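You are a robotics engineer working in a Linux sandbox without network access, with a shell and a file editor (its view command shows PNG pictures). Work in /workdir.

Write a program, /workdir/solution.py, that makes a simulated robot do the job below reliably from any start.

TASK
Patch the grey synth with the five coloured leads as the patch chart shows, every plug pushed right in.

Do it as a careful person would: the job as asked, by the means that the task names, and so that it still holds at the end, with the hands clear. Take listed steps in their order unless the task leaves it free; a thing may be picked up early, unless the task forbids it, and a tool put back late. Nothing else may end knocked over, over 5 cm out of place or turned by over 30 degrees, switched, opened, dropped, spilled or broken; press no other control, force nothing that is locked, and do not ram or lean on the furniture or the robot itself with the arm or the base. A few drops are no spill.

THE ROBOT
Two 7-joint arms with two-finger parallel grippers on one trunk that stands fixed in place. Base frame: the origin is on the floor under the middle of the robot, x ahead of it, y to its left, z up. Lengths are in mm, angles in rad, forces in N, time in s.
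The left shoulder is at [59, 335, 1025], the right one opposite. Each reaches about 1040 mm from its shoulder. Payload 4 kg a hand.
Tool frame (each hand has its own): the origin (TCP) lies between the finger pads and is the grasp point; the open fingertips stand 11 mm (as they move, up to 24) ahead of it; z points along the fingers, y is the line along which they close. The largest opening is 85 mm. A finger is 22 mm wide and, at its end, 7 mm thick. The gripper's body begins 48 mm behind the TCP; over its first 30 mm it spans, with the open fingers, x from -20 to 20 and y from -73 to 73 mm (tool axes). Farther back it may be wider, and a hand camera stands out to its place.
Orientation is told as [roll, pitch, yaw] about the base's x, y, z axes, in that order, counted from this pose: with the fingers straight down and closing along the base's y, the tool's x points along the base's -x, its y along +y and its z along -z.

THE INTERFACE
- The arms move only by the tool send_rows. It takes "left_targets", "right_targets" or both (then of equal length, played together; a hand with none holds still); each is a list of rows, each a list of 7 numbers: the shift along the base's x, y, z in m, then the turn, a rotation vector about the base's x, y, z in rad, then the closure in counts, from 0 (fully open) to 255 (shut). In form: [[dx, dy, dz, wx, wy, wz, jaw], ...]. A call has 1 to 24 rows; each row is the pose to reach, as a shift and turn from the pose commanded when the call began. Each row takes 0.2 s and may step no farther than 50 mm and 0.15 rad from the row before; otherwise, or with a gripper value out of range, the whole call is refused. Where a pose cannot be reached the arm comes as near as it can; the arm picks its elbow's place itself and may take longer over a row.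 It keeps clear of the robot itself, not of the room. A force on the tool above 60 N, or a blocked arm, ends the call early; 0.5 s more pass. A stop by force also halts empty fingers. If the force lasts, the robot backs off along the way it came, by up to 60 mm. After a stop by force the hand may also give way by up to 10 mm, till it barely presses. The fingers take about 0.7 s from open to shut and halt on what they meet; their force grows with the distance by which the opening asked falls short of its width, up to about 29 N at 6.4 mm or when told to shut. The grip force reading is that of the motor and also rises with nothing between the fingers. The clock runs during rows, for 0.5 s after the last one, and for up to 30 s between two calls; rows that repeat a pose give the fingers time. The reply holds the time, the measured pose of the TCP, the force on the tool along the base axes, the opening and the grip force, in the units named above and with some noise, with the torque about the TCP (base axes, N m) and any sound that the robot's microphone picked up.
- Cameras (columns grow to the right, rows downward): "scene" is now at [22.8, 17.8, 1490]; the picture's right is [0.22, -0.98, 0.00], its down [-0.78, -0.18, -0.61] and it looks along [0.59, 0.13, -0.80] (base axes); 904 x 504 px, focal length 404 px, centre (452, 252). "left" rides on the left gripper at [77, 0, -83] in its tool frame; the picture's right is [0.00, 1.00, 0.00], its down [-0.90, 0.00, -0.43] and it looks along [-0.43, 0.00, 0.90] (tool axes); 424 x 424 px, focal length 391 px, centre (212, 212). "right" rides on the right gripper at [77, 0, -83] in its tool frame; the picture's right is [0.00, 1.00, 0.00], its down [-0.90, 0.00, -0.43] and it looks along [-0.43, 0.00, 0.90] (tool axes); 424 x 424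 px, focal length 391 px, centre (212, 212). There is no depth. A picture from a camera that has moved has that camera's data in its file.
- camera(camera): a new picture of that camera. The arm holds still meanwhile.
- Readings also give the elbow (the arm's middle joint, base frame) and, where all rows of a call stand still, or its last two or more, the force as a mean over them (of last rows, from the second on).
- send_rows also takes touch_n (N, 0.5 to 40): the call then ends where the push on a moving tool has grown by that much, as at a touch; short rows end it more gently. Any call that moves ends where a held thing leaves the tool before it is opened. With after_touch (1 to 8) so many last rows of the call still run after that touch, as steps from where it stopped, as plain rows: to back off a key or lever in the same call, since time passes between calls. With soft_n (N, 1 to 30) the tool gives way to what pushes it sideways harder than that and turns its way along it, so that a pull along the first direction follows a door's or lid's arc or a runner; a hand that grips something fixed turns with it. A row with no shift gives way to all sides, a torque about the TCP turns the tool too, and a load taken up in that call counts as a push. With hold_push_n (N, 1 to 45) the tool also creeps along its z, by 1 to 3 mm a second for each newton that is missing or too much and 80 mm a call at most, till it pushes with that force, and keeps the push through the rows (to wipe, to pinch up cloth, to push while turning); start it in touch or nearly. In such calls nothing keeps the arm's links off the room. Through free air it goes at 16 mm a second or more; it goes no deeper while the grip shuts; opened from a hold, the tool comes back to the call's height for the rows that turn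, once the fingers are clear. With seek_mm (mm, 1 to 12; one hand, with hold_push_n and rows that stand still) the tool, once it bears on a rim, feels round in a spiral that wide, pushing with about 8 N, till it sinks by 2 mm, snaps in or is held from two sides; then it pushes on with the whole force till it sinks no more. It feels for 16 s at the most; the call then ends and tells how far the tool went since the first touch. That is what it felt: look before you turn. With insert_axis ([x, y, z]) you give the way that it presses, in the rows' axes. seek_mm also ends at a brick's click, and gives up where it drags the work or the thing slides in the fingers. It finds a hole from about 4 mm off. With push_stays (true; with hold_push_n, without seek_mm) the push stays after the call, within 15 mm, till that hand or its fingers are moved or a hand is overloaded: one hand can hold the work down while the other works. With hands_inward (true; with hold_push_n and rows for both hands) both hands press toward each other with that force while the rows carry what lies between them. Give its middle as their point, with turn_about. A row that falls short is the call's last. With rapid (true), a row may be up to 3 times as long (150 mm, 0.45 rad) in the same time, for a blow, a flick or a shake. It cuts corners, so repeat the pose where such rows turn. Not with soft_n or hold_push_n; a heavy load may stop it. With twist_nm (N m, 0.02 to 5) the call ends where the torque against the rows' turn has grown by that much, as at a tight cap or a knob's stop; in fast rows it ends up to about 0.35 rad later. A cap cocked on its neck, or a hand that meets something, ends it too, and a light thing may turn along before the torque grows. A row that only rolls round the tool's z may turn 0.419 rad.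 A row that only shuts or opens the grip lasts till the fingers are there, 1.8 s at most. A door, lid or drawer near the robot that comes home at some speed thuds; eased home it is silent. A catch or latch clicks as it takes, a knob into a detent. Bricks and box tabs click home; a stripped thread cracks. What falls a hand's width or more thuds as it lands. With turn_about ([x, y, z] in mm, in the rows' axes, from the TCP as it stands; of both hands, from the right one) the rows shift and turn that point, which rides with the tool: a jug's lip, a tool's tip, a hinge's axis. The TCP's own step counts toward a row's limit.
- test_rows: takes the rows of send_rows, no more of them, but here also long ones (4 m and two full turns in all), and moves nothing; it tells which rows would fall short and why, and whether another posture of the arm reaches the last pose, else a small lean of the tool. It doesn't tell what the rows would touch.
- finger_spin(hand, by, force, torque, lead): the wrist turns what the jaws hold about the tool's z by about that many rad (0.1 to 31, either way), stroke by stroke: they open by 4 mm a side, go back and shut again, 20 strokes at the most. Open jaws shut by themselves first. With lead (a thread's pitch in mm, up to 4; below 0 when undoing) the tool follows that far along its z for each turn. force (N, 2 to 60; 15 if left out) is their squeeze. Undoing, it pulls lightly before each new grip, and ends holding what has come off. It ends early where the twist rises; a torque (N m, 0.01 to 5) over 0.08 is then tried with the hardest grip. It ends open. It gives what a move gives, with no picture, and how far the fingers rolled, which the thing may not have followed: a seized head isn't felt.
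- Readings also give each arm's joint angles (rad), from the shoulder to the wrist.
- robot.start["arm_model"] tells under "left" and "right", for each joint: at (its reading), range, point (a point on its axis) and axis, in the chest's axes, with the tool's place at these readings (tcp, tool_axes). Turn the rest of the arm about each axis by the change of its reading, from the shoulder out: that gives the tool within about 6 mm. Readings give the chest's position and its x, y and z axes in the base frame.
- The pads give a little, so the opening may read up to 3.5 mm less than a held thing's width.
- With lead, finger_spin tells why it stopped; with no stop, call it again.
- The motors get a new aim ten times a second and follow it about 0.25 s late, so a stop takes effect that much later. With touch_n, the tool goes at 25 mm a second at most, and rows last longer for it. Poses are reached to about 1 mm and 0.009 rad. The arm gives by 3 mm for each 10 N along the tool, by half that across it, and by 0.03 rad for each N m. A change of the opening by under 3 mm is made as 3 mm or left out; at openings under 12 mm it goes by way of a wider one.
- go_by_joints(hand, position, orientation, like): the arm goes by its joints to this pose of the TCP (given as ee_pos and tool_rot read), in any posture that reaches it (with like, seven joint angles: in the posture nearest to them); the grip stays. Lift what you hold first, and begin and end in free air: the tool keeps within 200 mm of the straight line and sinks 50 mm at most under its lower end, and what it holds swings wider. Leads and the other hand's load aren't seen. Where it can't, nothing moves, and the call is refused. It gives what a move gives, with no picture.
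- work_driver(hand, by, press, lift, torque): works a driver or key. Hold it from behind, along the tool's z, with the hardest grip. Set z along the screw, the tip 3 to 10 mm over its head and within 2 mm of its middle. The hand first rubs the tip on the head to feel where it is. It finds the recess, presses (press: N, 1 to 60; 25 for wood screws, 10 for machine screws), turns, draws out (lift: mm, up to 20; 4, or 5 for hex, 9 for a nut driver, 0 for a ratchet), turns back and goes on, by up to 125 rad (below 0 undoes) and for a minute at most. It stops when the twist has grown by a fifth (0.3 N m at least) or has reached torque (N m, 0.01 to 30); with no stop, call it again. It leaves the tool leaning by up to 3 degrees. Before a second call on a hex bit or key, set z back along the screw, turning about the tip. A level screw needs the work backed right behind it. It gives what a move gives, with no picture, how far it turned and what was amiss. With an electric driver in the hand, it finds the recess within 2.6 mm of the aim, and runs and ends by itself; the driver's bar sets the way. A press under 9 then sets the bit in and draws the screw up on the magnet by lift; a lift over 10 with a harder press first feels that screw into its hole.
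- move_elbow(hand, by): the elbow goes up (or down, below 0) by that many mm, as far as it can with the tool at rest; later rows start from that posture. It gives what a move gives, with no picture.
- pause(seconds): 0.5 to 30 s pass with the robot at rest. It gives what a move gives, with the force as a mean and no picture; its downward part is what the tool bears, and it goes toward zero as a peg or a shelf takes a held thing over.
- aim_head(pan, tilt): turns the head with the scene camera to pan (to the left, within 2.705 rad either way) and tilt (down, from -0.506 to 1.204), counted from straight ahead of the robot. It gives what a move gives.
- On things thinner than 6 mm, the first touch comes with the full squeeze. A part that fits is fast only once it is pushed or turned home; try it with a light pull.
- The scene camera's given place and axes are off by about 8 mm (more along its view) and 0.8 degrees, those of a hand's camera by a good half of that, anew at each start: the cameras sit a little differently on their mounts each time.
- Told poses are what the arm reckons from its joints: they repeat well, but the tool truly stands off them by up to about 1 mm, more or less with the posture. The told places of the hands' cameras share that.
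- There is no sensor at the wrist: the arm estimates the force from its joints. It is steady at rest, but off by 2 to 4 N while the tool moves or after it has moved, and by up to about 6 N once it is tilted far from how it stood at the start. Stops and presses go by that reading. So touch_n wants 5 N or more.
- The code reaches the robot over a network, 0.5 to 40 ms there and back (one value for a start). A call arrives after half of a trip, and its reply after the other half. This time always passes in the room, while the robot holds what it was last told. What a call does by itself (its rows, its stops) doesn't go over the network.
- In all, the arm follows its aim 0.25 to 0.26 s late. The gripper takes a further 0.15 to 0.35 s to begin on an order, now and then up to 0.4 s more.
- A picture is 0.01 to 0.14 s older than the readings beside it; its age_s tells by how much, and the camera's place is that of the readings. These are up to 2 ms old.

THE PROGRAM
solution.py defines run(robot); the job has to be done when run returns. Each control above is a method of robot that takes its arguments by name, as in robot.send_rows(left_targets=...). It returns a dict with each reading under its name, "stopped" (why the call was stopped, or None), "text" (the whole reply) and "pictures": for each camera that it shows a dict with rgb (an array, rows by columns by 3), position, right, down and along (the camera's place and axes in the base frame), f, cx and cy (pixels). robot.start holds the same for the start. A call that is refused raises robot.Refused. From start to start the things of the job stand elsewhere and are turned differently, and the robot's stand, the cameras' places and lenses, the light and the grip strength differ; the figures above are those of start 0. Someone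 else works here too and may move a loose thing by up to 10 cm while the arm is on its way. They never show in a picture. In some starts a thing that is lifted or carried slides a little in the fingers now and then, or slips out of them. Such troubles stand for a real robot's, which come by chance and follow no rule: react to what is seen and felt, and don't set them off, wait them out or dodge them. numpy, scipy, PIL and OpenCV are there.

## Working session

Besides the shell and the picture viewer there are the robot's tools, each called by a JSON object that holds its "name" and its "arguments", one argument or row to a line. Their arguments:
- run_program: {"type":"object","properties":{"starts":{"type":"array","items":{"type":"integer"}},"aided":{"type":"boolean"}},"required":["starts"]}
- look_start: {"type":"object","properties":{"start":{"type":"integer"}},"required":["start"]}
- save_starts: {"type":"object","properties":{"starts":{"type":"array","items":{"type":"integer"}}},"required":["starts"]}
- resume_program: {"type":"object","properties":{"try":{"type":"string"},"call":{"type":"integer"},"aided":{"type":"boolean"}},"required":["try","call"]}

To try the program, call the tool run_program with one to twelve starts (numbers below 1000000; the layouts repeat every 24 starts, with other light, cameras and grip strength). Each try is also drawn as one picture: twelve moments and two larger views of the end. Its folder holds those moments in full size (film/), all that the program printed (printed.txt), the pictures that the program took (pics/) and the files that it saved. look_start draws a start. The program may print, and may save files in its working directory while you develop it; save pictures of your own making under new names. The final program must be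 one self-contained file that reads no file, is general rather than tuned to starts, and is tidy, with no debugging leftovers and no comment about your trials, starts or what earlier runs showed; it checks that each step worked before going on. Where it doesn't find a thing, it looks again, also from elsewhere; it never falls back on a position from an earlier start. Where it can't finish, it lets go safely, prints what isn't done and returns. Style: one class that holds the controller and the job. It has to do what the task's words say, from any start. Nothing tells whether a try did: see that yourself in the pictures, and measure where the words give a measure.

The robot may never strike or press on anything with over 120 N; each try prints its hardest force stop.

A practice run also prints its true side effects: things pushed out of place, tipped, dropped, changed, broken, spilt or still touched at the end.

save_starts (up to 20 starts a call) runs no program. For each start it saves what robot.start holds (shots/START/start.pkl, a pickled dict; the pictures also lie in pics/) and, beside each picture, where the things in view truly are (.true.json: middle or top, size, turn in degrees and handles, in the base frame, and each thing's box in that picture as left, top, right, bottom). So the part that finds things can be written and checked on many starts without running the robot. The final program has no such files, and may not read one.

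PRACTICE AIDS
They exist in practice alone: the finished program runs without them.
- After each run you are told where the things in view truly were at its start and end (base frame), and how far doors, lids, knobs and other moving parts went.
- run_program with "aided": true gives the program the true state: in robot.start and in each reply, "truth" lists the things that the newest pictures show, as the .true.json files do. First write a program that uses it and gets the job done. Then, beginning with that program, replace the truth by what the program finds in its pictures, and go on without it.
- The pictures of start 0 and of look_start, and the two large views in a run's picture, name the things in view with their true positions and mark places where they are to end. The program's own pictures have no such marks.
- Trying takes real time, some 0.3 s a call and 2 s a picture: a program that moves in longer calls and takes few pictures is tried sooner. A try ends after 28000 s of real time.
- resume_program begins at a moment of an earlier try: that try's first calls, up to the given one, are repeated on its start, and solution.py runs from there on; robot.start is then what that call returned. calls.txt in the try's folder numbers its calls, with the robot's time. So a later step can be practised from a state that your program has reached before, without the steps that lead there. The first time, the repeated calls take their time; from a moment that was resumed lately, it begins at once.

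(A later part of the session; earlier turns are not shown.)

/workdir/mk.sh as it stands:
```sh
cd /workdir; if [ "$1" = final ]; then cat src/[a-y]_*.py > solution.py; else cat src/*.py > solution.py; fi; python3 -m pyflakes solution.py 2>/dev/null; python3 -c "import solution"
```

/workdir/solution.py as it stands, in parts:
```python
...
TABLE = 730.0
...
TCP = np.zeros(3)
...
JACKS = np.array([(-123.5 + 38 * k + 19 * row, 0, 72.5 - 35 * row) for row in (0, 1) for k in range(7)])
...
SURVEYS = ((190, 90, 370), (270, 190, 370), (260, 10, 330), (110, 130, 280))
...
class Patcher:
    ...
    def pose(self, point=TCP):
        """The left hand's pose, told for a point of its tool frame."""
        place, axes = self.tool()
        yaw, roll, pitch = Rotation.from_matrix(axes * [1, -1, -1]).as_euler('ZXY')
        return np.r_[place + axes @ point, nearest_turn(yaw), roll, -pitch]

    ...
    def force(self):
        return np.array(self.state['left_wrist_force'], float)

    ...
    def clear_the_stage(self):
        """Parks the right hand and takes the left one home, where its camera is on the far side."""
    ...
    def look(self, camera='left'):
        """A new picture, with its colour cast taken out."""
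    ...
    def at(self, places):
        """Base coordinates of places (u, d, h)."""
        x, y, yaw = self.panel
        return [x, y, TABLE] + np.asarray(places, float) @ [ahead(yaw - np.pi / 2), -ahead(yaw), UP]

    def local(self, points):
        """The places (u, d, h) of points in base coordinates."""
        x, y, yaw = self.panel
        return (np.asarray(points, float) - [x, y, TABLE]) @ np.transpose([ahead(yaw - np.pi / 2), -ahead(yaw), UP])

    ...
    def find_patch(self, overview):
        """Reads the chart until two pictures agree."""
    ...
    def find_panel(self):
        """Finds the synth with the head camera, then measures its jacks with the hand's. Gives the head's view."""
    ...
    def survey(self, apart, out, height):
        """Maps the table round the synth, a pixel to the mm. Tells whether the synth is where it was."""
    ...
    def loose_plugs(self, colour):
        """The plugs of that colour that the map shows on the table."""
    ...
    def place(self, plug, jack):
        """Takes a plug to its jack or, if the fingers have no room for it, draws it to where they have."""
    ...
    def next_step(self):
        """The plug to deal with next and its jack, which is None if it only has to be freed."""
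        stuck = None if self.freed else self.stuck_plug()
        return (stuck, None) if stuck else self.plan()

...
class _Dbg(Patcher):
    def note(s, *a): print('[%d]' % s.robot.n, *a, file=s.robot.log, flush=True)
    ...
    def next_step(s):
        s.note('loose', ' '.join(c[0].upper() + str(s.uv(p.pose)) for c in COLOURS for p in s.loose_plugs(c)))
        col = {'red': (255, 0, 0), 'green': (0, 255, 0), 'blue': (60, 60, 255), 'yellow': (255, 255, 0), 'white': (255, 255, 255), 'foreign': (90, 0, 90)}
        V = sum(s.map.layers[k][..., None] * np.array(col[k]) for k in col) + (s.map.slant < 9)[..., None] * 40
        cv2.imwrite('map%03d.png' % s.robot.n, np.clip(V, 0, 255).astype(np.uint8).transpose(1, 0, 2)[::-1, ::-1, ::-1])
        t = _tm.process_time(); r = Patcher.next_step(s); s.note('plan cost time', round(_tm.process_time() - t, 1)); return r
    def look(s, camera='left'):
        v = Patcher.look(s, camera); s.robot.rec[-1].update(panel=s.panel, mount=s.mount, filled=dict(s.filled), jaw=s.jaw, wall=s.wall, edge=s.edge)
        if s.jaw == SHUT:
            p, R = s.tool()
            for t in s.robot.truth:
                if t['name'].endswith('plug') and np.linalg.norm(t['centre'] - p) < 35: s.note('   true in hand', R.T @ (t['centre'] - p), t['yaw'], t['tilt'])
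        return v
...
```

View /workdir/v/a.png

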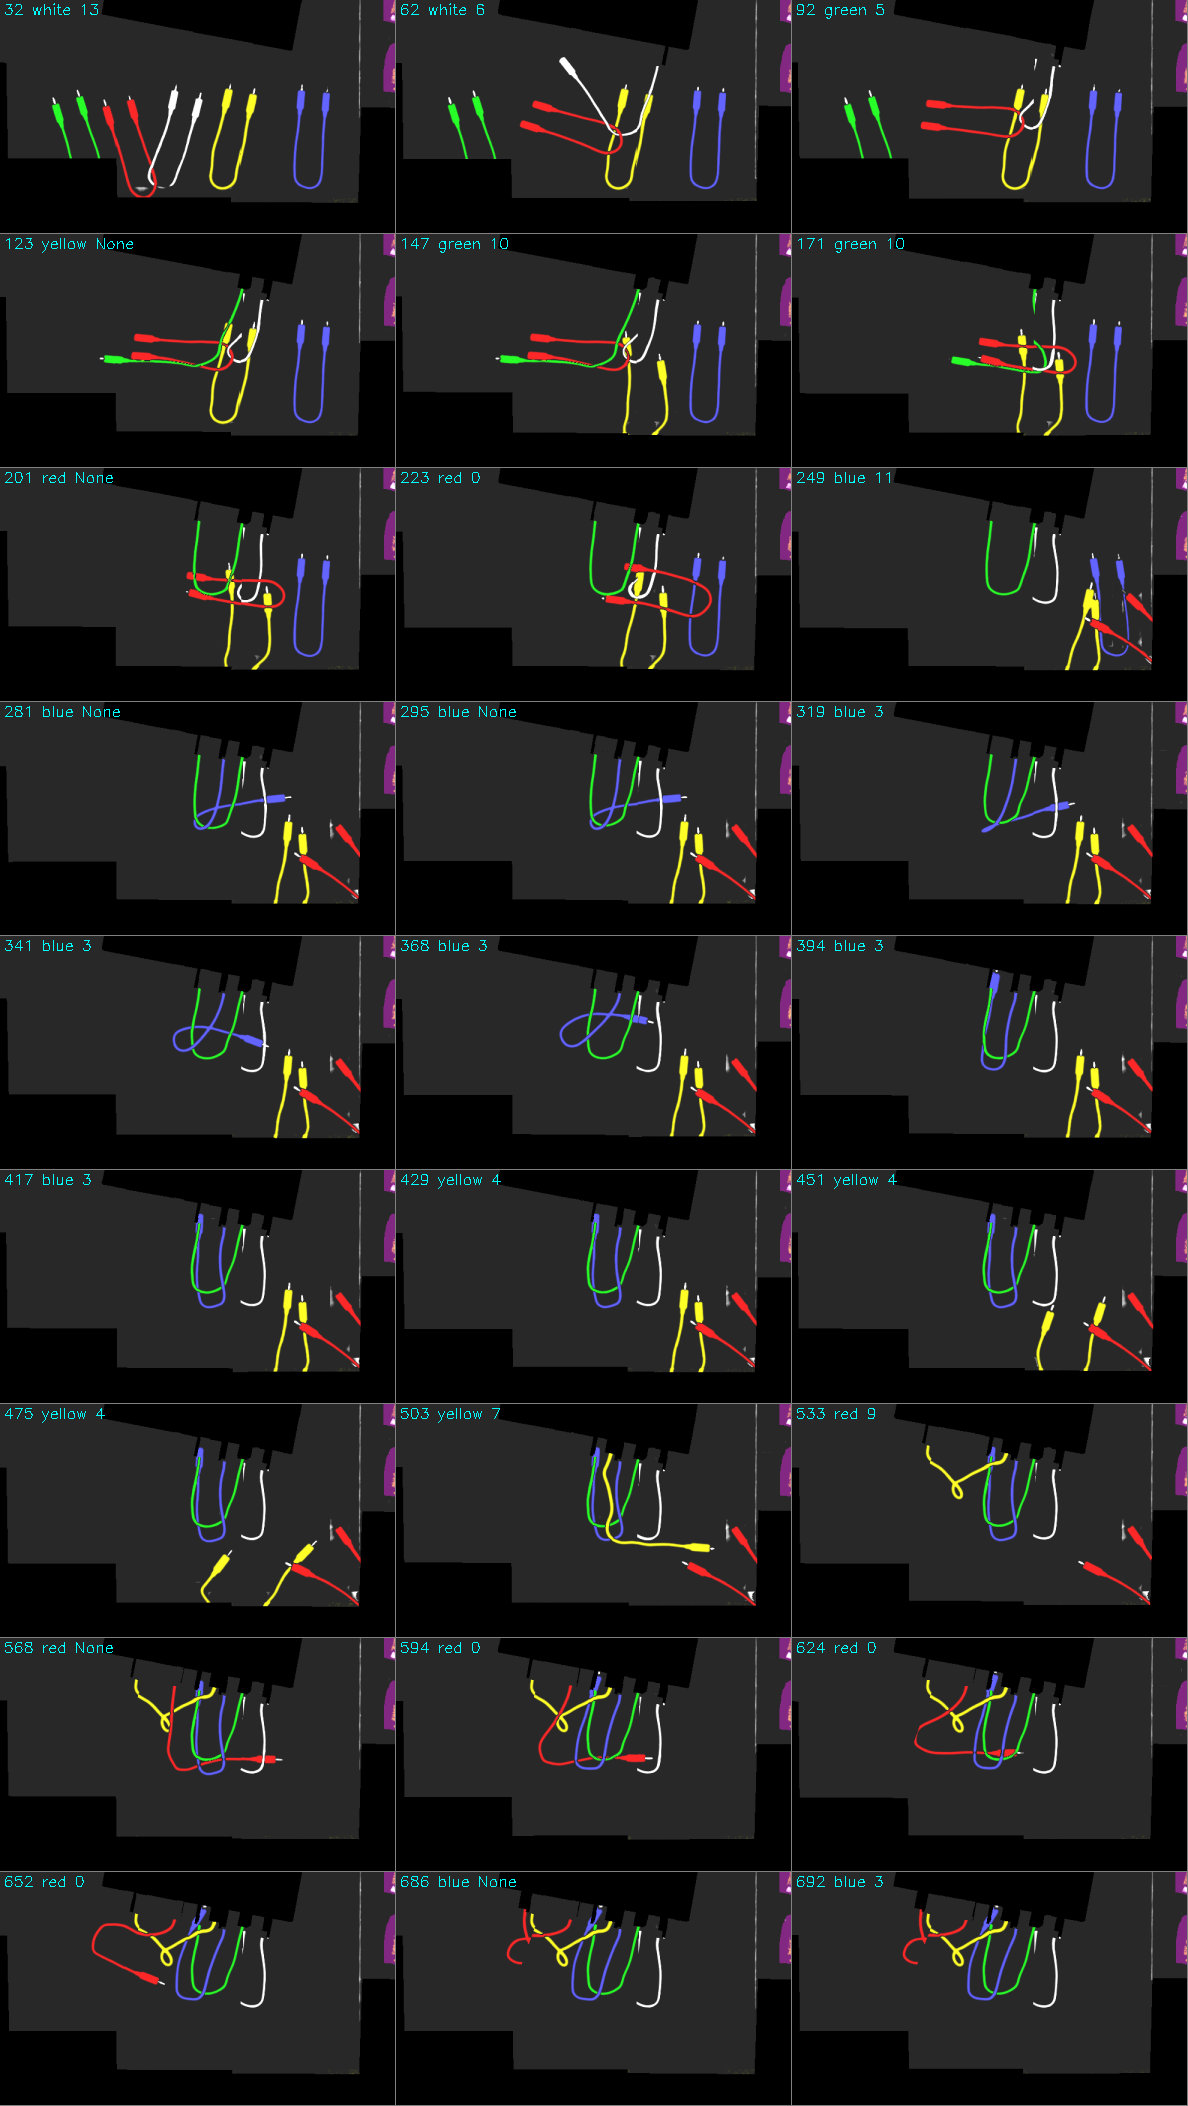

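```bash
cd /workdir && cat mkexp.py && cat e1.py | head -60 && cat rec.py ed.py seg.sh lay.py && python3 lay.py
```

```text
import sys
src=open('/workdir/sol_keep.py').read()
open('/workdir/solution.py','w').write(src+'\n\n'+open(sys.argv[1]).read())
def run(robot):
    p=Patcher(robot); p.jaw=SHUT
    tip=held(np.zeros(3), table_grasp(np.zeros(3), *GRIPS[0])).tip
    q=p.pose(tip); A=hand_axes(q[3],q[4],0)*[1,1,-1]; f,r,u=A.T; F0=p.force()+4*f
    def rep(t): print(t,(p.pose(tip)[:3]-q[:3])@A+[4.7,0,0],(p.force()-F0)@A,np.degrees(p.pose(tip)[3:]-q[3:]),p.heard('snap'))
    p.nudge(11*(f+0.08*u)); rep(18)
    for k in range(6):
        if p.heard('snap'): break
        p.nudge(2.5*(f+0.08*u)); rep(20.5+2.5*k)
import pickle,glob,cv2,numpy as np,sys,os
from types import SimpleNamespace
def load(run):
    d=glob.glob(f'/workdir/runs/{run}*')[0] if not os.path.isdir(f'/workdir/runs/{run}') else f'/workdir/runs/{run}'
    R=pickle.load(open(d+'/rec.pkl','rb')); F=[f for f in sorted(glob.glob(d+'/pics/*.png'),key=lambda f:int(os.path.basename(f).split('_')[0])) if not os.path.basename(f).startswith('000_')]
    for r,f in zip(R,F[-len(R):]): r['file']=f
    return {r['n']:r for r in R}
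def patcher(r):
    import solution
    pic=dict(r['pic'],rgb=cv2.imread(r['file'])[...,::-1])
    p=solution.Patcher(SimpleNamespace(start=r['state'],camera=lambda camera:{'pictures':{camera:pic}}))
    p.panel,p.mount,p.filled=r['panel'],r['mount'],dict(r['filled'])
    p.wall,p.edge=r.get('wall') or 480,r.get('edge') or 395
    return p,p.look(r['cam'])
if __name__=='__main__':
    R=load(sys.argv[1])
    if len(sys.argv)==2: print(list(R)); sys.exit()
    cols,sc=int(sys.argv[2]),float(sys.argv[3]); ims=[]
    for n in map(int,sys.argv[4:]):
        n=max(k for k in R if k<=n); im=cv2.resize(cv2.imread(R[n]['file']),None,fx=sc,fy=sc,interpolation=cv2.INTER_AREA if sc<1 else cv2.INTER_CUBIC)
        im=np.clip(im*1.25,0,255).astype(np.uint8)
        cv2.putText(im,str(n),(4,14),0,0.5,(0,255,255),1); ims.append(im)
    H=max(i.shape[0] for i in ims); W=max(i.shape[1] for i in ims); m=np.zeros(((len(ims)+cols-1)//cols*H,cols*W,3),np.uint8)
    for k,i in enumerate(ims): m[k//cols*H:k//cols*H+i.shape[0],k%cols*W:k%cols*W+i.shape[1]]=i
    cv2.imwrite('/workdir/v/a.png',m)
def edit(f,*pairs):
    s=open('/workdir/src/'+f).read()
    for a,b in pairs:
        if isinstance(a,tuple):
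            i=s.index(a[0]); j=s.index(a[1],i) if a[1] else len(s); s=s[:i]+b+s[j:]
        else:
            assert s.count(a)==1,(f,a,s.count(a)); s=s.replace(a,b)
    open('/workdir/src/'+f,'w').write(s)
# usage: seg.sh RUN_startN from to
awk -v a=$2 -v b=$3 '{ if (match($0,/\[[0-9]+\]/)) n=substr($0,RSTART+1,RLENGTH-2)+0; if (n>=a && n<=b) print }' runs/$1/log.txt | grep -v -E "plan cost|posture|took" | cut -c1-${4:-210}
import pickle,json,glob,numpy as np,cv2
exec(open('syn.py').read())
for s in range(24):
    st=pickle.load(open(f'shots/{s}/start.pkl','rb'))
    T={}
    for f in glob.glob(f'shots/{s}/pics/*.true.json'):
        for t in json.load(open(f))['things']: T[(t['name'],tuple(t['centre']))]=t
    sy=[t for t in T.values() if t['name']=='patch synth']
    if sy:
        sy=sy[0]; yaw=np.radians((sy['yaw']+180)%180-90); n=np.array([np.cos(yaw),np.sin(yaw)]); O=np.array(sy['centre'][:2])-48*n
    else:
        c={k:np.array(v) for k,v in st['pictures']['scene'].items()}; O,yaw,_=find_synth(c); O=O[:2]; n=np.array([np.cos(yaw),np.sin(yaw)])
    u=np.array([n[1],-n[0]])
    o=f"{s:2d} O{O.round().astype(int)} {np.degrees(yaw):3.0f} L{np.round(st['left_ee_pos']).astype(int)} "
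    for c in ('green','red','white','yellow','blue'):
        P=[t for t in T.values() if t['name']==c+' plug']
        if P:
            m=np.mean([p['centre'][:2] for p in P],0)-O
            o+=f" {c[0].upper()}({m@u:4.0f},{-m@n:4.0f},{((P[0]['yaw']+90-np.degrees(yaw))+90)%180-90:3.0f})"
    print(o)
 0 O[678  72]   3 L[ 472  269 1031]  G(-313, -33,-12) R(-232,  27, 24) W( -60,  65,-18) Y(  35, 118, -3) B( 149,  87,-32)
 1 O[674  94] -10 L[ 470  273 1075]  G(-282,  31, 16) R(-127, 100,  2) W(  -2,  81,-20) Y(  80,  81, 14) B( 217,  61,  6)
 2 O[686  40]  15 L[ 468  344 1018]  G(-245, -83,-10) R(-190,  88,-26) W(-101,  86,-30) Y( -15, 113,-36) B( 101, 121, -4)
 3 O[626 115]  -8 L[ 450  304 1114]  G(-177, 139, 34) R( -80,  91, 12) W(  -9,  77,  8) Y(  79,  89, 10) B( 166,  75, 16)
 4 O[672 133]  -7 L[ 458  293 1068]  G(-138, 152, 12) R( -54, 180, -0) W(  26, 170, -6) Y( 220, -15, 24) B( 241,  96,  8)
 5 O[758 148]  -8 L[ 448  380 1046]  G(-153, 219,  0) R( -42, 141, 12) W(  60, 150,-10) Y( 152, 145,  4) B( 275,  44, 14)
 6 O[598 136]  -7 L[ 462  424 1104]  G(-282,  38,-25) R(-142,  70,-14) W( -14,  50, 21) Y(  78,  58, 18) B( 220, -76,  2)
 7 O[646 127]  -6 L[ 480  403 1116]  G(-243, -20, 16) R( -95,  67, -6) W(  27,  54,-10) Y( 115,  89, -4) B( 226, -55, 34)
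 8 O[704 149] -14 L[ 495  369 1021]  G(-212,  78,-12) R( -94, 145, 16) W(   4, 155,  8) Y(  74,  92, 32) B( 181,  63, -6)
 9 O[668  95] -14 L[ 446  311 1114]  G(-174, 164, 31) R( -92, 149, 30) W(  10, 109,  2) Y(  97,  82,  2) B( 216,  52,  9)
10 O[642 165]  18 L[ 401  503 1121]  G(-295,-112, 14) R(-176,  76,-14) W( -90,  75,-28) Y(  -2, 132, -8) B( 189,  60,-36)
11 O[602 168] -11 L[ 448  432 1047]  G(-210, 144, -9) R(-265,  -1, -8) W( -40,  90, 12) Y(  69,  93, 12) B( 180,  16, 32)
12 O[646 254]  -7 L[ 381  498 1121]  G(-217,  18, 14) R(-120, 106,  8) W( -54,  50,  2) Y(  50,  43,  0) B( 229,  27, -2)
13 O[692 134] -18 L[ 457  294 1087]  G(-236,  87, 30) R( -79, 112, 40) W(  40, 123, 50) Y( 114,  30,  8) B( 274, -93, -2)
14 O[658 106]  -0 L[ 506  415 1034]  G(-213,  -4, -2) R(-108,  96,-14) W(   3,  96,  2) Y(  88,  42, -8) B( 145, 118,  8)
15 O[704 155]  -2 L[ 490  392 1064]  G(-144, 184, 12) R( -83,  74,-14) W(  24,  93,-30) Y( 135, 124,-22) B( 222,  -7,-24)
16 O[611 144]   1 L[ 487  352 1055]  G(-210, -52,-20) R( -84,  67,-30) W(  28,  82, -4) Y( 220, -24, 31) B( 238,  73, 33)
17 O[722 202]  -7 L[ 406  455 1114]  G(-230, 160, -2) R(-110, 176,-26) W(  -2, 172, 32) Y(  76, 108,-14) B( 170,  81, 26)
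18 O[652 160]  11 L[ 412  473 1121]  G(-281,-105,-25) R(-162,  68,-19) W( -84,  90,-11) Y(  23, 110, -6) B( 185,  64,-13)
19 O[602 104]  -2 L[ 483  320 1033]  G(-231,  16,-28) R(-117,  92,-19) W(   1,  62, 14) Y(  86,  55,  9) B( 249, -63,-12)
20 O[738 168]   4 L[ 490  405 1065]  G(-192, 124,-22) R( -70,  88, 14) W(  18,  96,-35) Y( 114, 206, 34) B( 197,  98, 12)
21 O[700 193] -22 L[ 485  397 1092]  G( -85, 183,  8) R(  -7, 156, 24) W(  77,  95, 36) Y( 144,  49, 28) B( 225,  26,  2)
22 O[710  87]  -4 L[ 467  279 1070]  G(-292,  60,-18) R(-212,  42, 10) W( -51,  63, 10) Y(  59, 142,-26) B( 165, 165,-30)
23 O[702 275] -17 L[ 451  436 1114]  G(-102, 190, -7) R( -19, 143, -7) W(  64, 137, 34) Y( 175,  75,  5) B( 267,  82, 16)
```

```bash
cd /workdir && cp -r src src_016 && cat > e2.py <<'EOF'


class _Exp(_Dbg):
    def show(s, tag):
        s.look('scene'); tip = s.pose(s.tip)
        s.note(tag, 'tip', s.local(tip[:3]).round(), round(np.degrees(tip[3]-s.panel[2])), [(s.local(t['centre']).round(), t['yaw'], t['tilt']) for t in s.robot.truth if t['name'] == s.col + ' plug'], s.force())
    def route(s, start, jack):
        way = Patcher.route(s, start, jack)
        if s.side is None: return way
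        u = JACKS[jack, 0]; side, dd, turn = s.side
        yaw = s.panel[2] + turn * side
        return [*way[:-1], np.r_[way[-2][:2], TABLE + 360, way[-2][3:]], np.r_[s.at([u + side * 200, dd, 360]), yaw, 0, start[5]], np.r_[s.at([u + side * 190, dd, 290]), yaw, 0, start[5]],
                np.r_[s.at([u + side * 90, (dd + 50) / 2, 210]), yaw, 0, start[5]], way[-1]]
    def carry(s, *stops, point=TCP):
        if s.side is None or len(stops) < 5: return Patcher.carry(s, *stops, point=point)
        s.tip = point
        for k, stop in enumerate(stops):
            if not Patcher.carry(s, stop, point=point): return False
            s.show(f'  stop{k}')
        return True
    def patch_all(s):
        s.side = None
        s.clear_the_stage(); s.patch = s.find_patch(s.find_panel())
        s.note('panel', s.panel)
        s.state = s.robot.aim_head(pan=0.1, tilt=0.8)
        v = int(round(s.robot.start['left_ee_pos'][1])) % 2
        T = 0.9 * v
        for col, jack, side in [('white', 13, (-1, 100, T)), ('white', 6, None), ('green', 10, (-1, 100, T)), ('green', 5, None), ('blue', 11, (1, 100, T)), ('blue', 3, None), ('red', 9, (-1, 100, T)), ('yellow', 7, (1, 130, T))]:
            s.survey(*SURVEYS[0]); s.next_step(); s.col = col; s.side = side
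            P = s.loose_plugs(col)
            if not P: continue
            s.place(max(P, key=s.room_at), jack)
        s.survey(*SURVEYS[0]); s.next_step()
_Dbg = _Exp
EOF
sed -i 's/def run(robot):\n    r = _Robot//' e2.py; sh mk.sh && cat e2.py >> solution.py && python3 -c "import solution"
```

```text
(no output)
```

{"name": "run_program", "arguments": {
  "starts": [1,3,14,19,22],
  "aided": true
}}

```text
start 1: the program ran to its end; ended at 626 s after 323 calls; force stops 0; side effects: none; picture: runs/017_start1/film.png
truly, at the start (base frame, mm): green patch lead middle [603.0, 371.0, 733.0]; green plug middle [693.0, 398.0, 736.0], turned -85.0 degrees; green plug middle [696.0, 356.0, 736.0], turned -85.0 degrees; red patch lead middle [508.0, 251.0, 733.0]; red plug middle [602.0, 258.0, 736.0], turned -99.0 degrees; red plug middle [595.0, 216.0, 736.0], turned -99.0 degrees; white patch lead middle [515.0, 157.0, 733.0]; white plug middle [605.0, 129.0, 736.0], turned -120.0 degrees; white plug middle [584.0, 93.0, 736.0], turned -120.0 degrees; yellow patch lead middle [488.0, 25.0, 733.0]; yellow plug middle [579.0, 51.0, 736.0], turned -87.0 degrees; yellow plug middle [581.0, 9.0, 736.0], turned -87.0 degrees; blue patch lead middle [483.0, -102.0, 733.0]; blue plug middle [576.0, -87.0, 736.0], turned -94.0 degrees; blue plug middle [573.0, -129.0, 736.0], turned -94.0 degrees; black piano key middle [527.0, -696.0, 744.0], turned -93.0 degrees
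truly, at the end (base frame, mm): green patch lead middle [580.0, 70.0, 765.0]; green plug middle [656.0, 36.0, 802.0], turned -100.0 degrees; green plug middle [665.0, 92.0, 767.0], turned -99.0 degrees; red patch lead middle [570.0, 208.0, 740.0]; red plug middle [576.0, 350.0, 736.0], turned -11.0 degrees; red plug middle [672.0, 130.0, 767.0], turned -99.0 degrees; white patch lead middle [549.0, 63.0, 741.0]; white plug middle [647.0, -20.0, 767.0], turned -99.0 degrees; white plug middle [499.0, 153.0, 736.0], turned -26.0 degrees; yellow patch lead middle [445.0, -83.0, 733.0]; yellow plug middle [518.0, -4.0, 736.0], turned -51.0 degrees; yellow plug middle [510.0, -54.0, 736.0], turned -34.0 degrees; blue patch lead middle [571.0, 31.0, 770.0]; blue plug middle [563.0, -112.0, 736.0], turned 12.0 degrees; blue plug middle [668.0, 111.0, 802.0], turned -99.0 degrees; patch synth middle [728.0, 92.0, 780.0], turned -99.0 degrees
filled 5 time 626.0 attempts 2

start 3: the program ran to its end; ended at 536 s after 286 calls; force stops 0; side effects: none; picture: runs/017_start3/film.png
truly, at the start (base frame, mm): green patch lead middle [431.0, 274.0, 733.0]; green plug middle [506.0, 328.0, 736.0], turned -65.0 degrees; green plug middle [524.0, 294.0, 736.0], turned -69.0 degrees; red patch lead middle [456.0, 208.0, 733.0]; red plug middle [548.0, 228.0, 736.0], turned -87.0 degrees; red plug middle [548.0, 187.0, 736.0], turned -93.0 degrees; white patch lead middle [460.0, 137.0, 733.0]; white plug middle [551.0, 156.0, 736.0], turned -91.0 degrees; white plug middle [551.0, 114.0, 736.0], turned -91.0 degrees; yellow patch lead middle [434.0, 47.0, 733.0]; yellow plug middle [525.0, 71.0, 736.0], turned -88.0 degrees; yellow plug middle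 [527.0, 29.0, 736.0], turned -88.0 degrees; blue patch lead middle [436.0, -50.0, 733.0]; blue plug middle [524.0, -17.0, 736.0], turned -83.0 degrees; blue plug middle [530.0, -59.0, 736.0], turned -83.0 degrees; lamp arm middle [559.0, -237.0, 759.0], turned -100.0 degrees
truly, at the end (base frame, mm): green patch lead middle [523.0, 71.0, 763.0]; green plug middle [598.0, 44.0, 802.0], turned -99.0 degrees; green plug middle [607.0, 100.0, 767.0], turned -98.0 degrees; red patch lead middle [500.0, 207.0, 741.0]; red plug middle [481.0, 348.0, 736.0], turned -2.0 degrees; red plug middle [613.0, 138.0, 767.0], turned -99.0 degrees; white patch lead middle [470.0, 19.0, 741.0]; white plug middle [445.0, 141.0, 736.0], turned -1.0 degrees; white plug middle [590.0, -12.0, 767.0], turned -99.0 degrees; yellow patch lead middle [434.0, 46.0, 733.0]; yellow plug middle [525.0, 71.0, 736.0], turned -87.0 degrees; yellow plug middle [527.0, 29.0, 736.0], turned -87.0 degrees; blue patch lead middle [507.0, 116.0, 782.0]; blue plug middle [610.0, 119.0, 802.0], turned 81.0 degrees; blue plug middle [553.0, 47.0, 738.0], turned 104.0 degrees; patch synth middle [670.0, 100.0, 780.0], turned -99.0 degrees
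filled 5 time 535.9 attempts 1

start 14: the program ran to its end; ended at 430 s after 241 calls; force stops 0; side effects: none; picture: runs/017_start14/film.png
truly, at the start (base frame, mm): green patch lead middle [573.0, 322.0, 733.0]; green plug middle [665.0, 340.0, 736.0], turned -92.0 degrees; green plug middle [663.0, 298.0, 736.0], turned -92.0 degrees; red patch lead middle [474.0, 236.0, 733.0]; red plug middle [568.0, 235.0, 736.0], turned -104.0 degrees; red plug middle [558.0, 194.0, 736.0], turned -104.0 degrees; white patch lead middle [470.0, 102.0, 733.0]; white plug middle [561.0, 125.0, 736.0], turned -89.0 degrees; white plug middle [562.0, 83.0, 736.0], turned -89.0 degrees; yellow patch lead middle [524.0, 32.0, 733.0]; yellow plug middle [618.0, 39.0, 736.0], turned -99.0 degrees; yellow plug middle [612.0, -2.0, 736.0], turned -99.0 degrees; blue patch lead middle [448.0, -52.0, 733.0]; blue plug middle [536.0, -17.0, 736.0], turned -82.0 degrees; blue plug middle [542.0, -59.0, 736.0], turned -82.0 degrees; lamp arm middle [608.0, -238.0, 759.0], turned -100.0 degrees
truly, at the end (base frame, mm): green patch lead middle [551.0, 92.0, 755.0]; green plug middle [574.0, 215.0, 736.0], turned -20.0 degrees; green plug middle [651.0, 50.0, 802.0], turned -90.0 degrees; red patch lead middle [435.0, 356.0, 733.0]; red plug middle [501.0, 306.0, 736.0], turned -151.0 degrees; red plug middle [488.0, 270.0, 736.0], turned -140.0 degrees; white patch lead middle [547.0, 64.0, 741.0]; white plug middle [651.0, -7.0, 767.0], turned -90.0 degrees; white plug middle [482.0, 159.0, 736.0], turned -7.0 degrees; yellow patch lead middle [525.0, 33.0, 733.0]; yellow plug middle [618.0, 39.0, 736.0], turned -99.0 degrees; yellow plug middle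 [612.0, -2.0, 736.0], turned -101.0 degrees; blue patch lead middle [457.0, -167.0, 734.0]; blue plug middle [520.0, -80.0, 736.0], turned -50.0 degrees; blue plug middle [527.0, -142.0, 737.0], turned -27.0 degrees; patch synth middle [712.0, 117.0, 780.0], turned -90.0 degrees
filled 2 time 429.7 attempts 4

start 19: the program ran to its end; ended at 572 s after 311 calls; force stops 0; side effects: none; picture: runs/017_start19/film.png
truly, at the start (base frame, mm): green patch lead middle [516.0, 381.0, 733.0]; green plug middle [605.0, 354.0, 736.0], turned -120.0 degrees; green plug middle [584.0, 317.0, 736.0], turned -120.0 degrees; red patch lead middle [428.0, 256.0, 733.0]; red plug middle [522.0, 243.0, 736.0], turned -111.0 degrees; red plug middle [507.0, 204.0, 736.0], turned -111.0 degrees; white patch lead middle [450.0, 86.0, 733.0]; white plug middle [536.0, 125.0, 736.0], turned -78.0 degrees; white plug middle [544.0, 84.0, 736.0], turned -78.0 degrees; yellow patch lead middle [454.0, 8.0, 733.0]; yellow plug middle [542.0, 40.0, 736.0], turned -83.0 degrees; yellow plug middle [547.0, -1.0, 736.0], turned -83.0 degrees; blue patch lead middle [568.0, -125.0, 733.0]; blue plug middle [662.0, -127.0, 736.0], turned -104.0 degrees; blue plug middle [651.0, -167.0, 736.0], turned -104.0 degrees; patch synth middle [650.0, 102.0, 780.0], turned -92.0 degrees
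truly, at the end (base frame, mm): green patch lead middle [498.0, 80.0, 743.0]; green plug middle [468.0, 189.0, 736.0], turned 13.0 degrees; green plug middle [588.0, 95.0, 767.0], turned -92.0 degrees; red patch lead middle [459.0, 179.0, 737.0]; red plug middle [573.0, 202.0, 738.0], turned 128.0 degrees; red plug middle [419.0, 296.0, 736.0], turned -177.0 degrees; white patch lead middle [498.0, -5.0, 774.0]; white plug middle [584.0, -19.0, 767.0], turned -92.0 degrees; white plug middle [585.0, 0.0, 802.0], turned 88.0 degrees; yellow patch lead middle [467.0, -52.0, 733.0]; yellow plug middle [522.0, 29.0, 736.0], turned -47.0 degrees; yellow plug middle [553.0, -15.0, 736.0], turned -47.0 degrees; blue patch lead middle [515.0, 110.0, 770.0]; blue plug middle [589.0, 114.0, 802.0], turned 88.0 degrees; blue plug middle [587.0, 57.0, 767.0], turned -92.0 degrees; patch synth middle [650.0, 102.0, 780.0], turned -92.0 degrees
filled 5 time 571.7 attempts 2

start 22: the program ran to its end; ended at 542 s after 283 calls; force stops 0; side effects: none; picture: runs/017_start22/film.png
truly, at the start (base frame, mm): green patch lead middle [582.0, 416.0, 733.0]; green plug middle [675.0, 402.0, 736.0], turned -111.0 degrees; green plug middle [660.0, 363.0, 736.0], turned -111.0 degrees; red patch lead middle [590.0, 291.0, 733.0]; red plug middle [679.0, 322.0, 736.0], turned -84.0 degrees; red plug middle [684.0, 280.0, 736.0], turned -84.0 degrees; white patch lead middle [560.0, 131.0, 733.0]; white plug middle [648.0, 163.0, 736.0], turned -83.0 degrees; white plug middle [653.0, 121.0, 736.0], turned -83.0 degrees; yellow patch lead middle [485.0, 82.0, 733.0]; yellow plug middle [575.0, 55.0, 736.0], turned -120.0 degrees; yellow plug middle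 [554.0, 18.0, 736.0], turned -120.0 degrees; blue patch lead middle [459.0, -16.0, 733.0]; blue plug middle [547.0, -50.0, 736.0], turned -124.0 degrees; blue plug middle [524.0, -85.0, 736.0], turned -124.0 degrees; model head middle [511.0, -256.0, 740.0], turned -60.0 degrees
truly, at the end (base frame, mm): green patch lead middle [582.0, 416.0, 733.0]; green plug middle [675.0, 402.0, 736.0], turned -111.0 degrees; green plug middle [660.0, 363.0, 736.0], turned -111.0 degrees; red patch lead middle [582.0, 169.0, 740.0]; red plug middle [567.0, 309.0, 736.0], turned -4.0 degrees; red plug middle [695.0, 107.0, 767.0], turned -90.0 degrees; white patch lead middle [609.0, -27.0, 762.0]; white plug middle [694.0, -26.0, 802.0], turned -91.0 degrees; white plug middle [694.0, -45.0, 767.0], turned -90.0 degrees; yellow patch lead middle [576.0, 123.0, 741.0]; yellow plug middle [696.0, 183.0, 767.0], turned -90.0 degrees; yellow plug middle [543.0, -18.0, 736.0], turned 176.0 degrees; blue patch lead middle [465.0, -199.0, 742.0]; blue plug middle [469.0, -99.0, 736.0], turned -13.0 degrees; blue plug middle [477.0, -129.0, 736.0], turned -30.0 degrees; patch synth middle [757.0, 78.0, 780.0], turned -90.0 degrees
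filled 4 time 542.2 attempts 3
```

```bash
cd /workdir && for s in 1 3 19 22 14; do echo "## $s"; grep -E "==|stop[0-9]|stalled|NOT ARR|leant|heard" runs/017_start$s/log.txt | grep -v -E "stop0|stop3" | sed -e 's/array//g' -e 's/\. / /g' -e 's/  */ /g' | cut -c1-150 | head -24; done; cat > maps2.py <<'EOF'
import cv2,numpy as np,sys,glob,re
rows=[]
for run in sys.argv[1:]:
    fs=sorted(glob.glob(f'runs/{run}/map*.png'),key=lambda f:int(re.findall(r'map(\d+)',f)[0]))
    log=open(f'runs/{run}/log.txt').read()
    for f in fs:
        n=int(re.findall(r'map(\d+)',f)[0])
        im=cv2.resize(cv2.imread(f)[170:560,120:780],None,fx=0.45,fy=0.45,interpolation=cv2.INTER_AREA)
        m=re.search(rf'\[{n}\] == (\w+ \w+)',log)
        cv2.putText(im,f'{run[9:]}:{n} {m[1] if m else ""}',(3,12),0,0.4,(255,255,0),1); im[-1]=im[:,-1]=128; rows.append(im)
rows+= [rows[0]*0]*(-len(rows)%5)
cv2.imwrite('v/a.png',np.vstack([np.hstack(rows[i:i+5]) for i in range(0,len(rows),5)]))
EOF
python3 maps2.py 017_start1 017_start3 017_start19 017_start22 017_start14
```

```text
## 1
[31] == white 13 (-17, 78, -21) room 35
[44] stop1 tip [ -7 53 360.] -20 [(([-16., 78., 360.]), -120.0, 90), (([-33., 138., 86.]), 71.0, 4)] [-0.5 -1.1 -0.5]
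[46] stop2 tip [-76 100 360.] -52 [(([-97., 116., 360.]), -151.0, 90), (([-125., 157., 86.]), 42.0, 8)] [ 0.5 -0.6 0.3]
[50] stop4 tip [ 34 75 210.] -52 [(([ 13., 91., 210.]), -151.0, 90), (([-122., 154., 9.]), 15.0, 72)] [ 0.6 -0.6 1.2]
[52] stop5 tip [123 50 105.] 1 [(([124., 75., 96.]), -100.0, 110), (([-122., 154., 9.]), 15.0, 72)] [-1 -1.7 -0.5]
[73] == white 6 (-121, 156, 132) room 11
[101] == green 10 (-255, 24, 14) room 37
[116] stop1 tip [-262 49 95.] 13 [(([-299., 37., 6.]), -86.0, 90), (([-256., 75., 95.]), -86.0, 90)] [1.3 0.1 0.4]
[118] stop2 tip [-262 51 360.] 13 [(([-247., 139., 87.]), 75.0, 3), (([-256., 76., 360.]), -86.0, 90)] [ 0.2 -0.5 -1.2]
[122] stop4 tip [-180 100 289.] -51 [(([-261., 154., 27.]), 9.0, 8), (([-201., 117., 290.]), -151.0, 90)] [ 0 -0.1 1 ]
[124] stop5 tip [-80 75 211.] -51 [(([-239., 153., 11.]), 3.0, 68), (([-101., 91., 211.]), -151.0, 90)] [-1.1 1.1 -0.2]
[126] stop6 tip [ 9 50 105.] 0 [(([-215., 147., 6.]), -14.0, 89), (([ 9., 74., 96.]), -102.0, 111)] [0 0 0.3]
[147] == green 5 (-195, 145, 85) room 40
[179] == blue 11 (243, 68, 5) room 37
[194] stop1 tip [240 41 359.] 5 [(([243., 131., 84.]), 71.0, 3), (([242., 68., 359.]), -94.0, 90)] [-0.6 -0.8 -0.4]
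[195] NOT ARRIVED [ 540.5 -126.94 1090 0.74 0 0.26] [ 582.33 -128.62 1088.7 0.16 0 0.27] [ 0.86 1.01 0.2 0.03 0.05 1.96 -0.9 ] [295.1, 62.2, 1247.9]
[195] stalled [-0.4 -0.7 0.3] 12.0
[198] NOT ARRIVED [ 599.43 -128.99 756 -0.07 0.01 0.26] [ 540.65 -117.91 1040.33 0.74 -0.01 0.26] [ 0.96 1.08 1.35 0.04 -1.03 2.05 -1.52] [284.1, 31.0
[211] == blue 3 (244, 71, 19) room 25
[251] == red 9 (-100, 99, -1) room 38
[266] stop1 tip [-100 73 360.] -1 [(([-108., 161., 83.]), 66.0, 4), (([-100., 99., 360.]), -100.0, 90)] [-1 -0.6 -0.7]
[268] stop2 tip [-229 99 360.] -51 [(([-278., 156., 82.]), 16.0, 7), (([-249., 116., 360.]), -151.0, 90)] [ 0 -0.7 1 ]
[272] stop4 tip [-119 75 210.] -52 [(([-272., 154., 9.]), 5.0, 72), (([-139., 91., 210.]), -151.0, 90)] [-1 0.1 0.9]
[274] stop5 tip [-29 50 106.] 0 [(([-251., 146., 6.]), -13.0, 90), (([-29., 73., 97.]), -100.0, 110)] [ 0.2 -1.2 0.2]
## 3
[35] == white 13 (6, 68, 9) room 36
[48] stop1 tip [ 2 45 360.] 10 [(([ 9., 135., 86.]), 80.0, 3), (([ 5., 72., 360.]), -90.0, 90)] [ 1.3 0.4 -2.1]
[50] stop2 tip [-77 100 361.] 0 [(([-68., 183., 85.]), 73.0, 5), (([-78., 128., 360.]), -99.0, 90)] [ 0.6 -0.2 -0.9]
[54] stop4 tip [ 33 75 210.] 0 [(([-54., 193., 11.]), 36.0, 67), (([ 32., 103., 210.]), -99.0, 90)] [ 0.7 -0.6 -0.5]
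[56] stop5 tip [124 50 105.] 0 [(([-50., 188., 10.]), -3.0, 87), (([122., 76., 95.]), -97.0, 111)] [ 1 0.5 -2.5]
[75] == white 6 (-51, 187, 94) room 7
[101] == green 10 (-170, 127, 30) room 32
[113] stop1 tip [-183 104 359.] 30 [(([-144., 186., 86.]), 99.0, 3), (([-170., 129., 359.]), -69.0, 90)] [ 0.8 -0.3 -1.2]
[115] stop2 tip [-190 100 360.] 0 [(([-175., 192., 86.]), 72.0, 5), (([-191., 128., 360.]), -99.0, 90)] [ 1.1 -0.1 -0.2]
[119] stop4 tip [-81 74 210.] 0 [(([-166., 195., 11.]), 34.0, 67), (([-82., 103., 210.]), -99.0, 89)] [1.5 0.6 0.9]
[121] stop5 tip [ 10 50 106.] 0 [(([-162., 187., 6.]), -6.0, 90), (([ 8., 77., 96.]), -98.0, 109)] [ 1 -1 -1.1]
[140] == green 5 (-161, 181, 94) room 52
[170] == blue 11 (178, 63, 16) room 36
[183] stop1 tip [171 37 360.] 16 [(([190., 126., 84.]), 87.0, 3), (([177., 63., 360.]), -83.0, 90)] [ 0 0.8 -2.1]
[185] stop2 tip [247 100 360.] 0 [(([232., 181., 84.]), 69.0, 6), (([247., 126., 360.]), -99.0, 90)] [ 1.9 0.3 -1.2]
[189] stop4 tip [138 75 210.] 0 [(([208., 194., 9.]), 1.0, 72), (([136., 102., 210.]), -99.0, 90)] [ 1.2 -0.6 -1.1]
[191] stop5 tip [ 47 50 106.] 0 [(([208., 191., 6.]), -11.0, 90), (([46., 77., 96.]), -98.0, 110)] [ 0.8 -0.9 -1 ]
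 [193] stopped in row 7 (left hand): the arm was blocked (upper arm on something outside); the commanded pose is now ['the left upper arm leant on som
[193] NOT ARRIVED [601.25 85.66 809.45 -0.17 -0.52 0.26] [599.9 83.35 810.21 -0.17 -0.5 0.26] [-0.3 0.87 -0.75 1.78 0.18 0.36 -0.21] [361.0, 432.1, 13
[193] stalled [-1.2 3.4 -3.3] 12.1
 [194] stopped in row 1 (left hand): the arm was blocked (upper arm on something outside); the commanded pose is now ['the left upper arm leant on som
[194] NOT ARRIVED [601.25 85.66 809.45 -0.17 -0.52 0.26] [601.24 82 812.17 -0.18 -0.51 0.28] [-0.31 0.87 -0.76 1.78 0.18 0.35 -0.2 ] [360.9, 434.9, 13
 [195] stopped in row 1 (left hand): the arm was blocked (upper arm on something outside); the commanded pose is now ['the left upper arm leant on som
[195] NOT ARRIVED [557.08 -59.5 756 0.12 -0 0.26] [601.78 87.18 808.61 -0.18 -0.5 0.27] [-0.32 0.87 -0.76 1.78 0.18 0.36 -0.2 ] [361.1, 436.0, 1298.8]
## 19
[33] == white 13 (-18, 66, 13) room 35
[46] stop1 tip [-25 40 360.] 15 [(([-18., 65., 360.]), -78.0, 91), (([ 4., 126., 84.]), 109.0, 3)] [-0.2 -0.9 3.6]
[48] stop2 tip [-76 99 360.] 0 [(([-76., 126., 359.]), -92.0, 91), (([-54., 178., 85.]), 98.0, 8)] [-0.1 -0.6 1.9]
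[52] stop4 tip [ 34 75 210.] 0 [(([ 34., 101., 210.]), -92.0, 92), (([-36., 193., 9.]), 168.0, 72)] [-0.4 0.5 1.7]
[54] stop5 tip [123 50 105.] 0 [(([123., 75., 95.]), -95.0, 111), (([-33., 192., 6.]), 179.0, 90)] [-0.6 -0.2 3.9]
[73] == white 6 (-33, 188, 91) room 74
[104] == green 10 (-212, 24, -28) room 38
[119] stop1 tip [-200 50 95.] -28 [(([-253., 4., 6.]), -112.0, 90), (([-213., 74., 95.]), -120.0, 90)] [-0.7 -0.5 2.1]
[121] stop2 tip [-200 50 360.] -28 [(([-250., 128., 88.]), 44.0, 3), (([-213., 74., 361.]), -120.0, 90)] [0.1 0.9 0.8]
[125] stop4 tip [-181 100 290.] 0 [(([-193., 193., 27.]), 71.0, 10), (([-181., 128., 290.]), -92.0, 90)] [-0.8 0 2.9]
[127] stop5 tip [-80 76 210.] 0 [(([-171., 192., 12.]), 38.0, 66), (([-80., 103., 211.]), -92.0, 90)] [-0.4 1.2 2.9]
[129] stop6 tip [ 9 50 105.] 0 [(([-171., 192., 12.]), 38.0, 66), (([ 9., 76., 96.]), -93.0, 110)] [-1.1 0.5 4 ]
[147] == green 5 (-172, 194, 81) room 7
[172] == blue 11 (271, -62, -13) room 38
[185] stop1 tip [275 51 95.] -12 [(([220., -3., 6.]), -102.0, 90), (([270., 77., 95.]), -105.0, 90)] [1.5 0.2 3.3]
[187] stop2 tip [275 50 359.] -12 [(([247., 138., 83.]), 58.0, 3), (([269., 77., 359.]), -105.0, 90)] [-2.4 0 2.6]
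[191] stop4 tip [237 101 290.] 0 [(([236., 194., 27.]), 70.0, 11), (([237., 128., 290.]), -92.0, 90)] [ 1.1 -0.3 3.4]
[193] stop5 tip [138 75 210.] 0 [(([205., 193., 9.]), 5.0, 72), (([137., 103., 210.]), -92.0, 90)] [-0.2 -0.4 4.6]
[195] stop6 tip [ 48 49 105.] 0 [(([205., 190., 6.]), -5.0, 90), (([47., 75., 95.]), -92.0, 110)] [-1.4 -0.7 5.9]
[213] == blue 3 (206, 187, -93) room 65
[247] == red 9 (-135, 84, -15) room 34
[260] stop1 tip [-129 59 360.] -15 [(([-136., 86., 359.]), -107.0, 90), (([-147., 147., 83.]), 88.0, 3)] [0.2 1 1.2]
[262] stop2 tip [-228 100 360.] 0 [(([-228., 127., 359.]), -92.0, 90), (([-210., 183., 82.]), 104.0, 6)] [ 0.2 -0.8 3.1]
[266] stop4 tip [-118 75 210.] 0 [(([-118., 102., 209.]), -92.0, 90), (([-189., 194., 9.]), 169.0, 72)] [-0.4 -0.5 2.9]
## 22
[35] == white 13 (-43, 54, 6) room 37
[50] stop1 tip [-46 50 95.] 8 [(([-89., 61., 6.]), -79.0, 90), (([-43., 77., 95.]), -83.0, 90)] [-0.2 0 0.3]
[52] stop2 tip [-47 50 360.] 8 [(([-42., 141., 86.]), 80.0, 3), (([-44., 77., 359.]), -83.0, 90)] [-2.1 0.8 -0.2]
[56] stop4 tip [-67 100 290.] -52 [(([-147., 155., 27.]), 20.0, 9), (([-89., 118., 290.]), -142.0, 90)] [-1.5 0.6 0.3]
[58] stop5 tip [ 34 74 210.] -51 [(([-124., 155., 11.]), 13.0, 69), (([ 11., 92., 210.]), -142.0, 90)] [-1.5 0.7 -0.3]
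[60] stop6 tip [124 50 105.] 0 [(([-101., 148., 6.]), -6.0, 90), (([123., 76., 94.]), -92.0, 110)] [-0.9 1.8 -1.1]
[79] == white 6 (-84, 143, 83) room 76
[110] == green 10 (-324, 35, -20) room 35
 [113] stopped in row 9 (left hand): the arm was blocked (forearm on something outside); the commanded pose is now th ['the left forearm leant on some
[113] NOT ARRIVED [593.85 433.41 855.63 -0.36 0 0.35] [596.5 411.8 865.3 -0.37 -0 0.36] [-0.02 0.6 0.38 1.78 -0.76 0.65 1.27] [298.0, 340.8, 1372.0]
 [115] ['the left forearm leant on something, up to 9 N']
 [116] stopped in row 2 (left hand): the arm was blocked; the commanded pose is now the measured one ['the left forearm leant on something, up to 33 N
[116] NOT ARRIVED [636.36 418.47 774.3 -0.41 0 0 ] [599.2 413.7 864.1 -0.37 -0 0.33] [-0 0.61 0.4 1.75 -0.73 0.68 1.22] [302.9, 336.2, 1367.9]
 [117] stopped in row 4 (left hand): the arm was blocked; the commanded pose is now the measured one ['the left forearm leant on something, up to 17 N
[117] NOT ARRIVED [598.93 413.81 920 -0.37 0 0.33] [599.6 412.4 888 -0.37 -0 0.34] [ 0.02 0.57 0.42 1.73 -0.69 0.73 1.18] [290.0, 332.1, 1376.8]
 [118] ['the left forearm leant on something, up to 14 N']
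 [119] ['the left forearm leant on something, up to 8 N']
[126] == green 5 (-324, 35, -20) room 35
 [129] stopped in row 9 (left hand): the arm was blocked; the commanded pose is now the measured one ['the left forearm leant on something, up to 29 N
[129] NOT ARRIVED [593.35 433.16 855.63 -0.36 0 0.35] [594 414.2 864.9 -0.37 0 0.34] [-0.01 0.6 0.39 1.78 -0.75 0.66 1.26] [298.2, 338.1, 1372.0]
 [131] ['the left forearm leant on something, up to 15 N']
 [132] stopped in row 3 (left hand): the arm was blocked; the commanded pose is now the measured one ['the left forearm leant on something, up to 37 N
[132] NOT ARRIVED [534.29 417.35 774.3 -1.07 0 0 ] [586.4 409.3 862.6 -0.44 -0 0.31] [-0.01 0.6 0.39 1.77 -0.71 0.7 1.28] [299.9, 338.1, 1370.0]
 [133] stopped in row 4 (left hand): the arm was blocked; the commanded pose is now the measured one ['the left forearm leant on something, up to 28 N
## 14
[33] == white 13 (-9, 101, 1) room 36
[48] stop1 tip [ -9 75 360.] -1 [(([ -9., 103., 360.]), -91.0, 90), (([ -4., 165., 87.]), 104.0, 4)] [-0.6 0.2 -0.6]
[50] stop2 tip [-77 100 360.] -51 [(([-98., 116., 360.]), -141.0, 90), (([-121., 164., 87.]), 56.0, 9)] [-0.5 -1.3 -0.2]
[54] stop4 tip [ 34 75 210.] -51 [(([ 12., 92., 210.]), -141.0, 89), (([-138., 163., 27.]), 55.0, 9)] [-1.2 0.1 0.7]
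[56] stop5 tip [124 50 106.] 0 [(([124., 75., 96.]), -90.0, 110), (([-116., 173., 6.]), 169.0, 89)] [-0.7 -0.1 -1.4]
[75] == white 6 (-115, 164, 103) room 9
[102] == green 10 (-181, -2, -3) room 38
[124] == green 5 (-164, 15, 19) room 43
[156] == blue 11 (174, 123, 8) room 37
[171] stop1 tip [171 96 360.] 7 [(([176., 187., 84.]), 84.0, 4), (([174., 124., 360.]), -83.0, 90)] [-1.3 -0.4 -0.3]
[172] NOT ARRIVED [ 565.14 -132.65 1090 0.9 0 0.26] [ 567.07 -92.49 1089.74 0.5 -0 0.27] [ 0.86 1.01 -0.31 0.05 0.59 2.02 -1.24] [295.9, 64.9, 1250.9]
[172] stalled [-0.1 0.8 -0.7] 12.0
[174] NOT ARRIVED [568.99 -56.02 756 0.13 0 0.26] [572.04 -91.34 994.36 0.9 0 0.26] [ 0.85 1.16 -0.21 0.03 0.49 1.99 -1.65] [316.9, 43.1, 1195.0]
[175] NOT ARRIVED [568.99 -56.02 740 0.13 0 0.26] [569.58 -57.43 747.81 0.15 -0 0.27] [ 0.61 0.95 -0.34 1.4 0.72 0.79 -1.45] [341.9, 138.0, 1270.9]
[175] stalled [-0.7 -0.4 1 ] 12.0
[184] == blue 3 (198, 120, 24) room 18
[208] == red 9 (-112, 93, -16) room 8
[233] == yellow 7 (114, 79, 165) room 7
```

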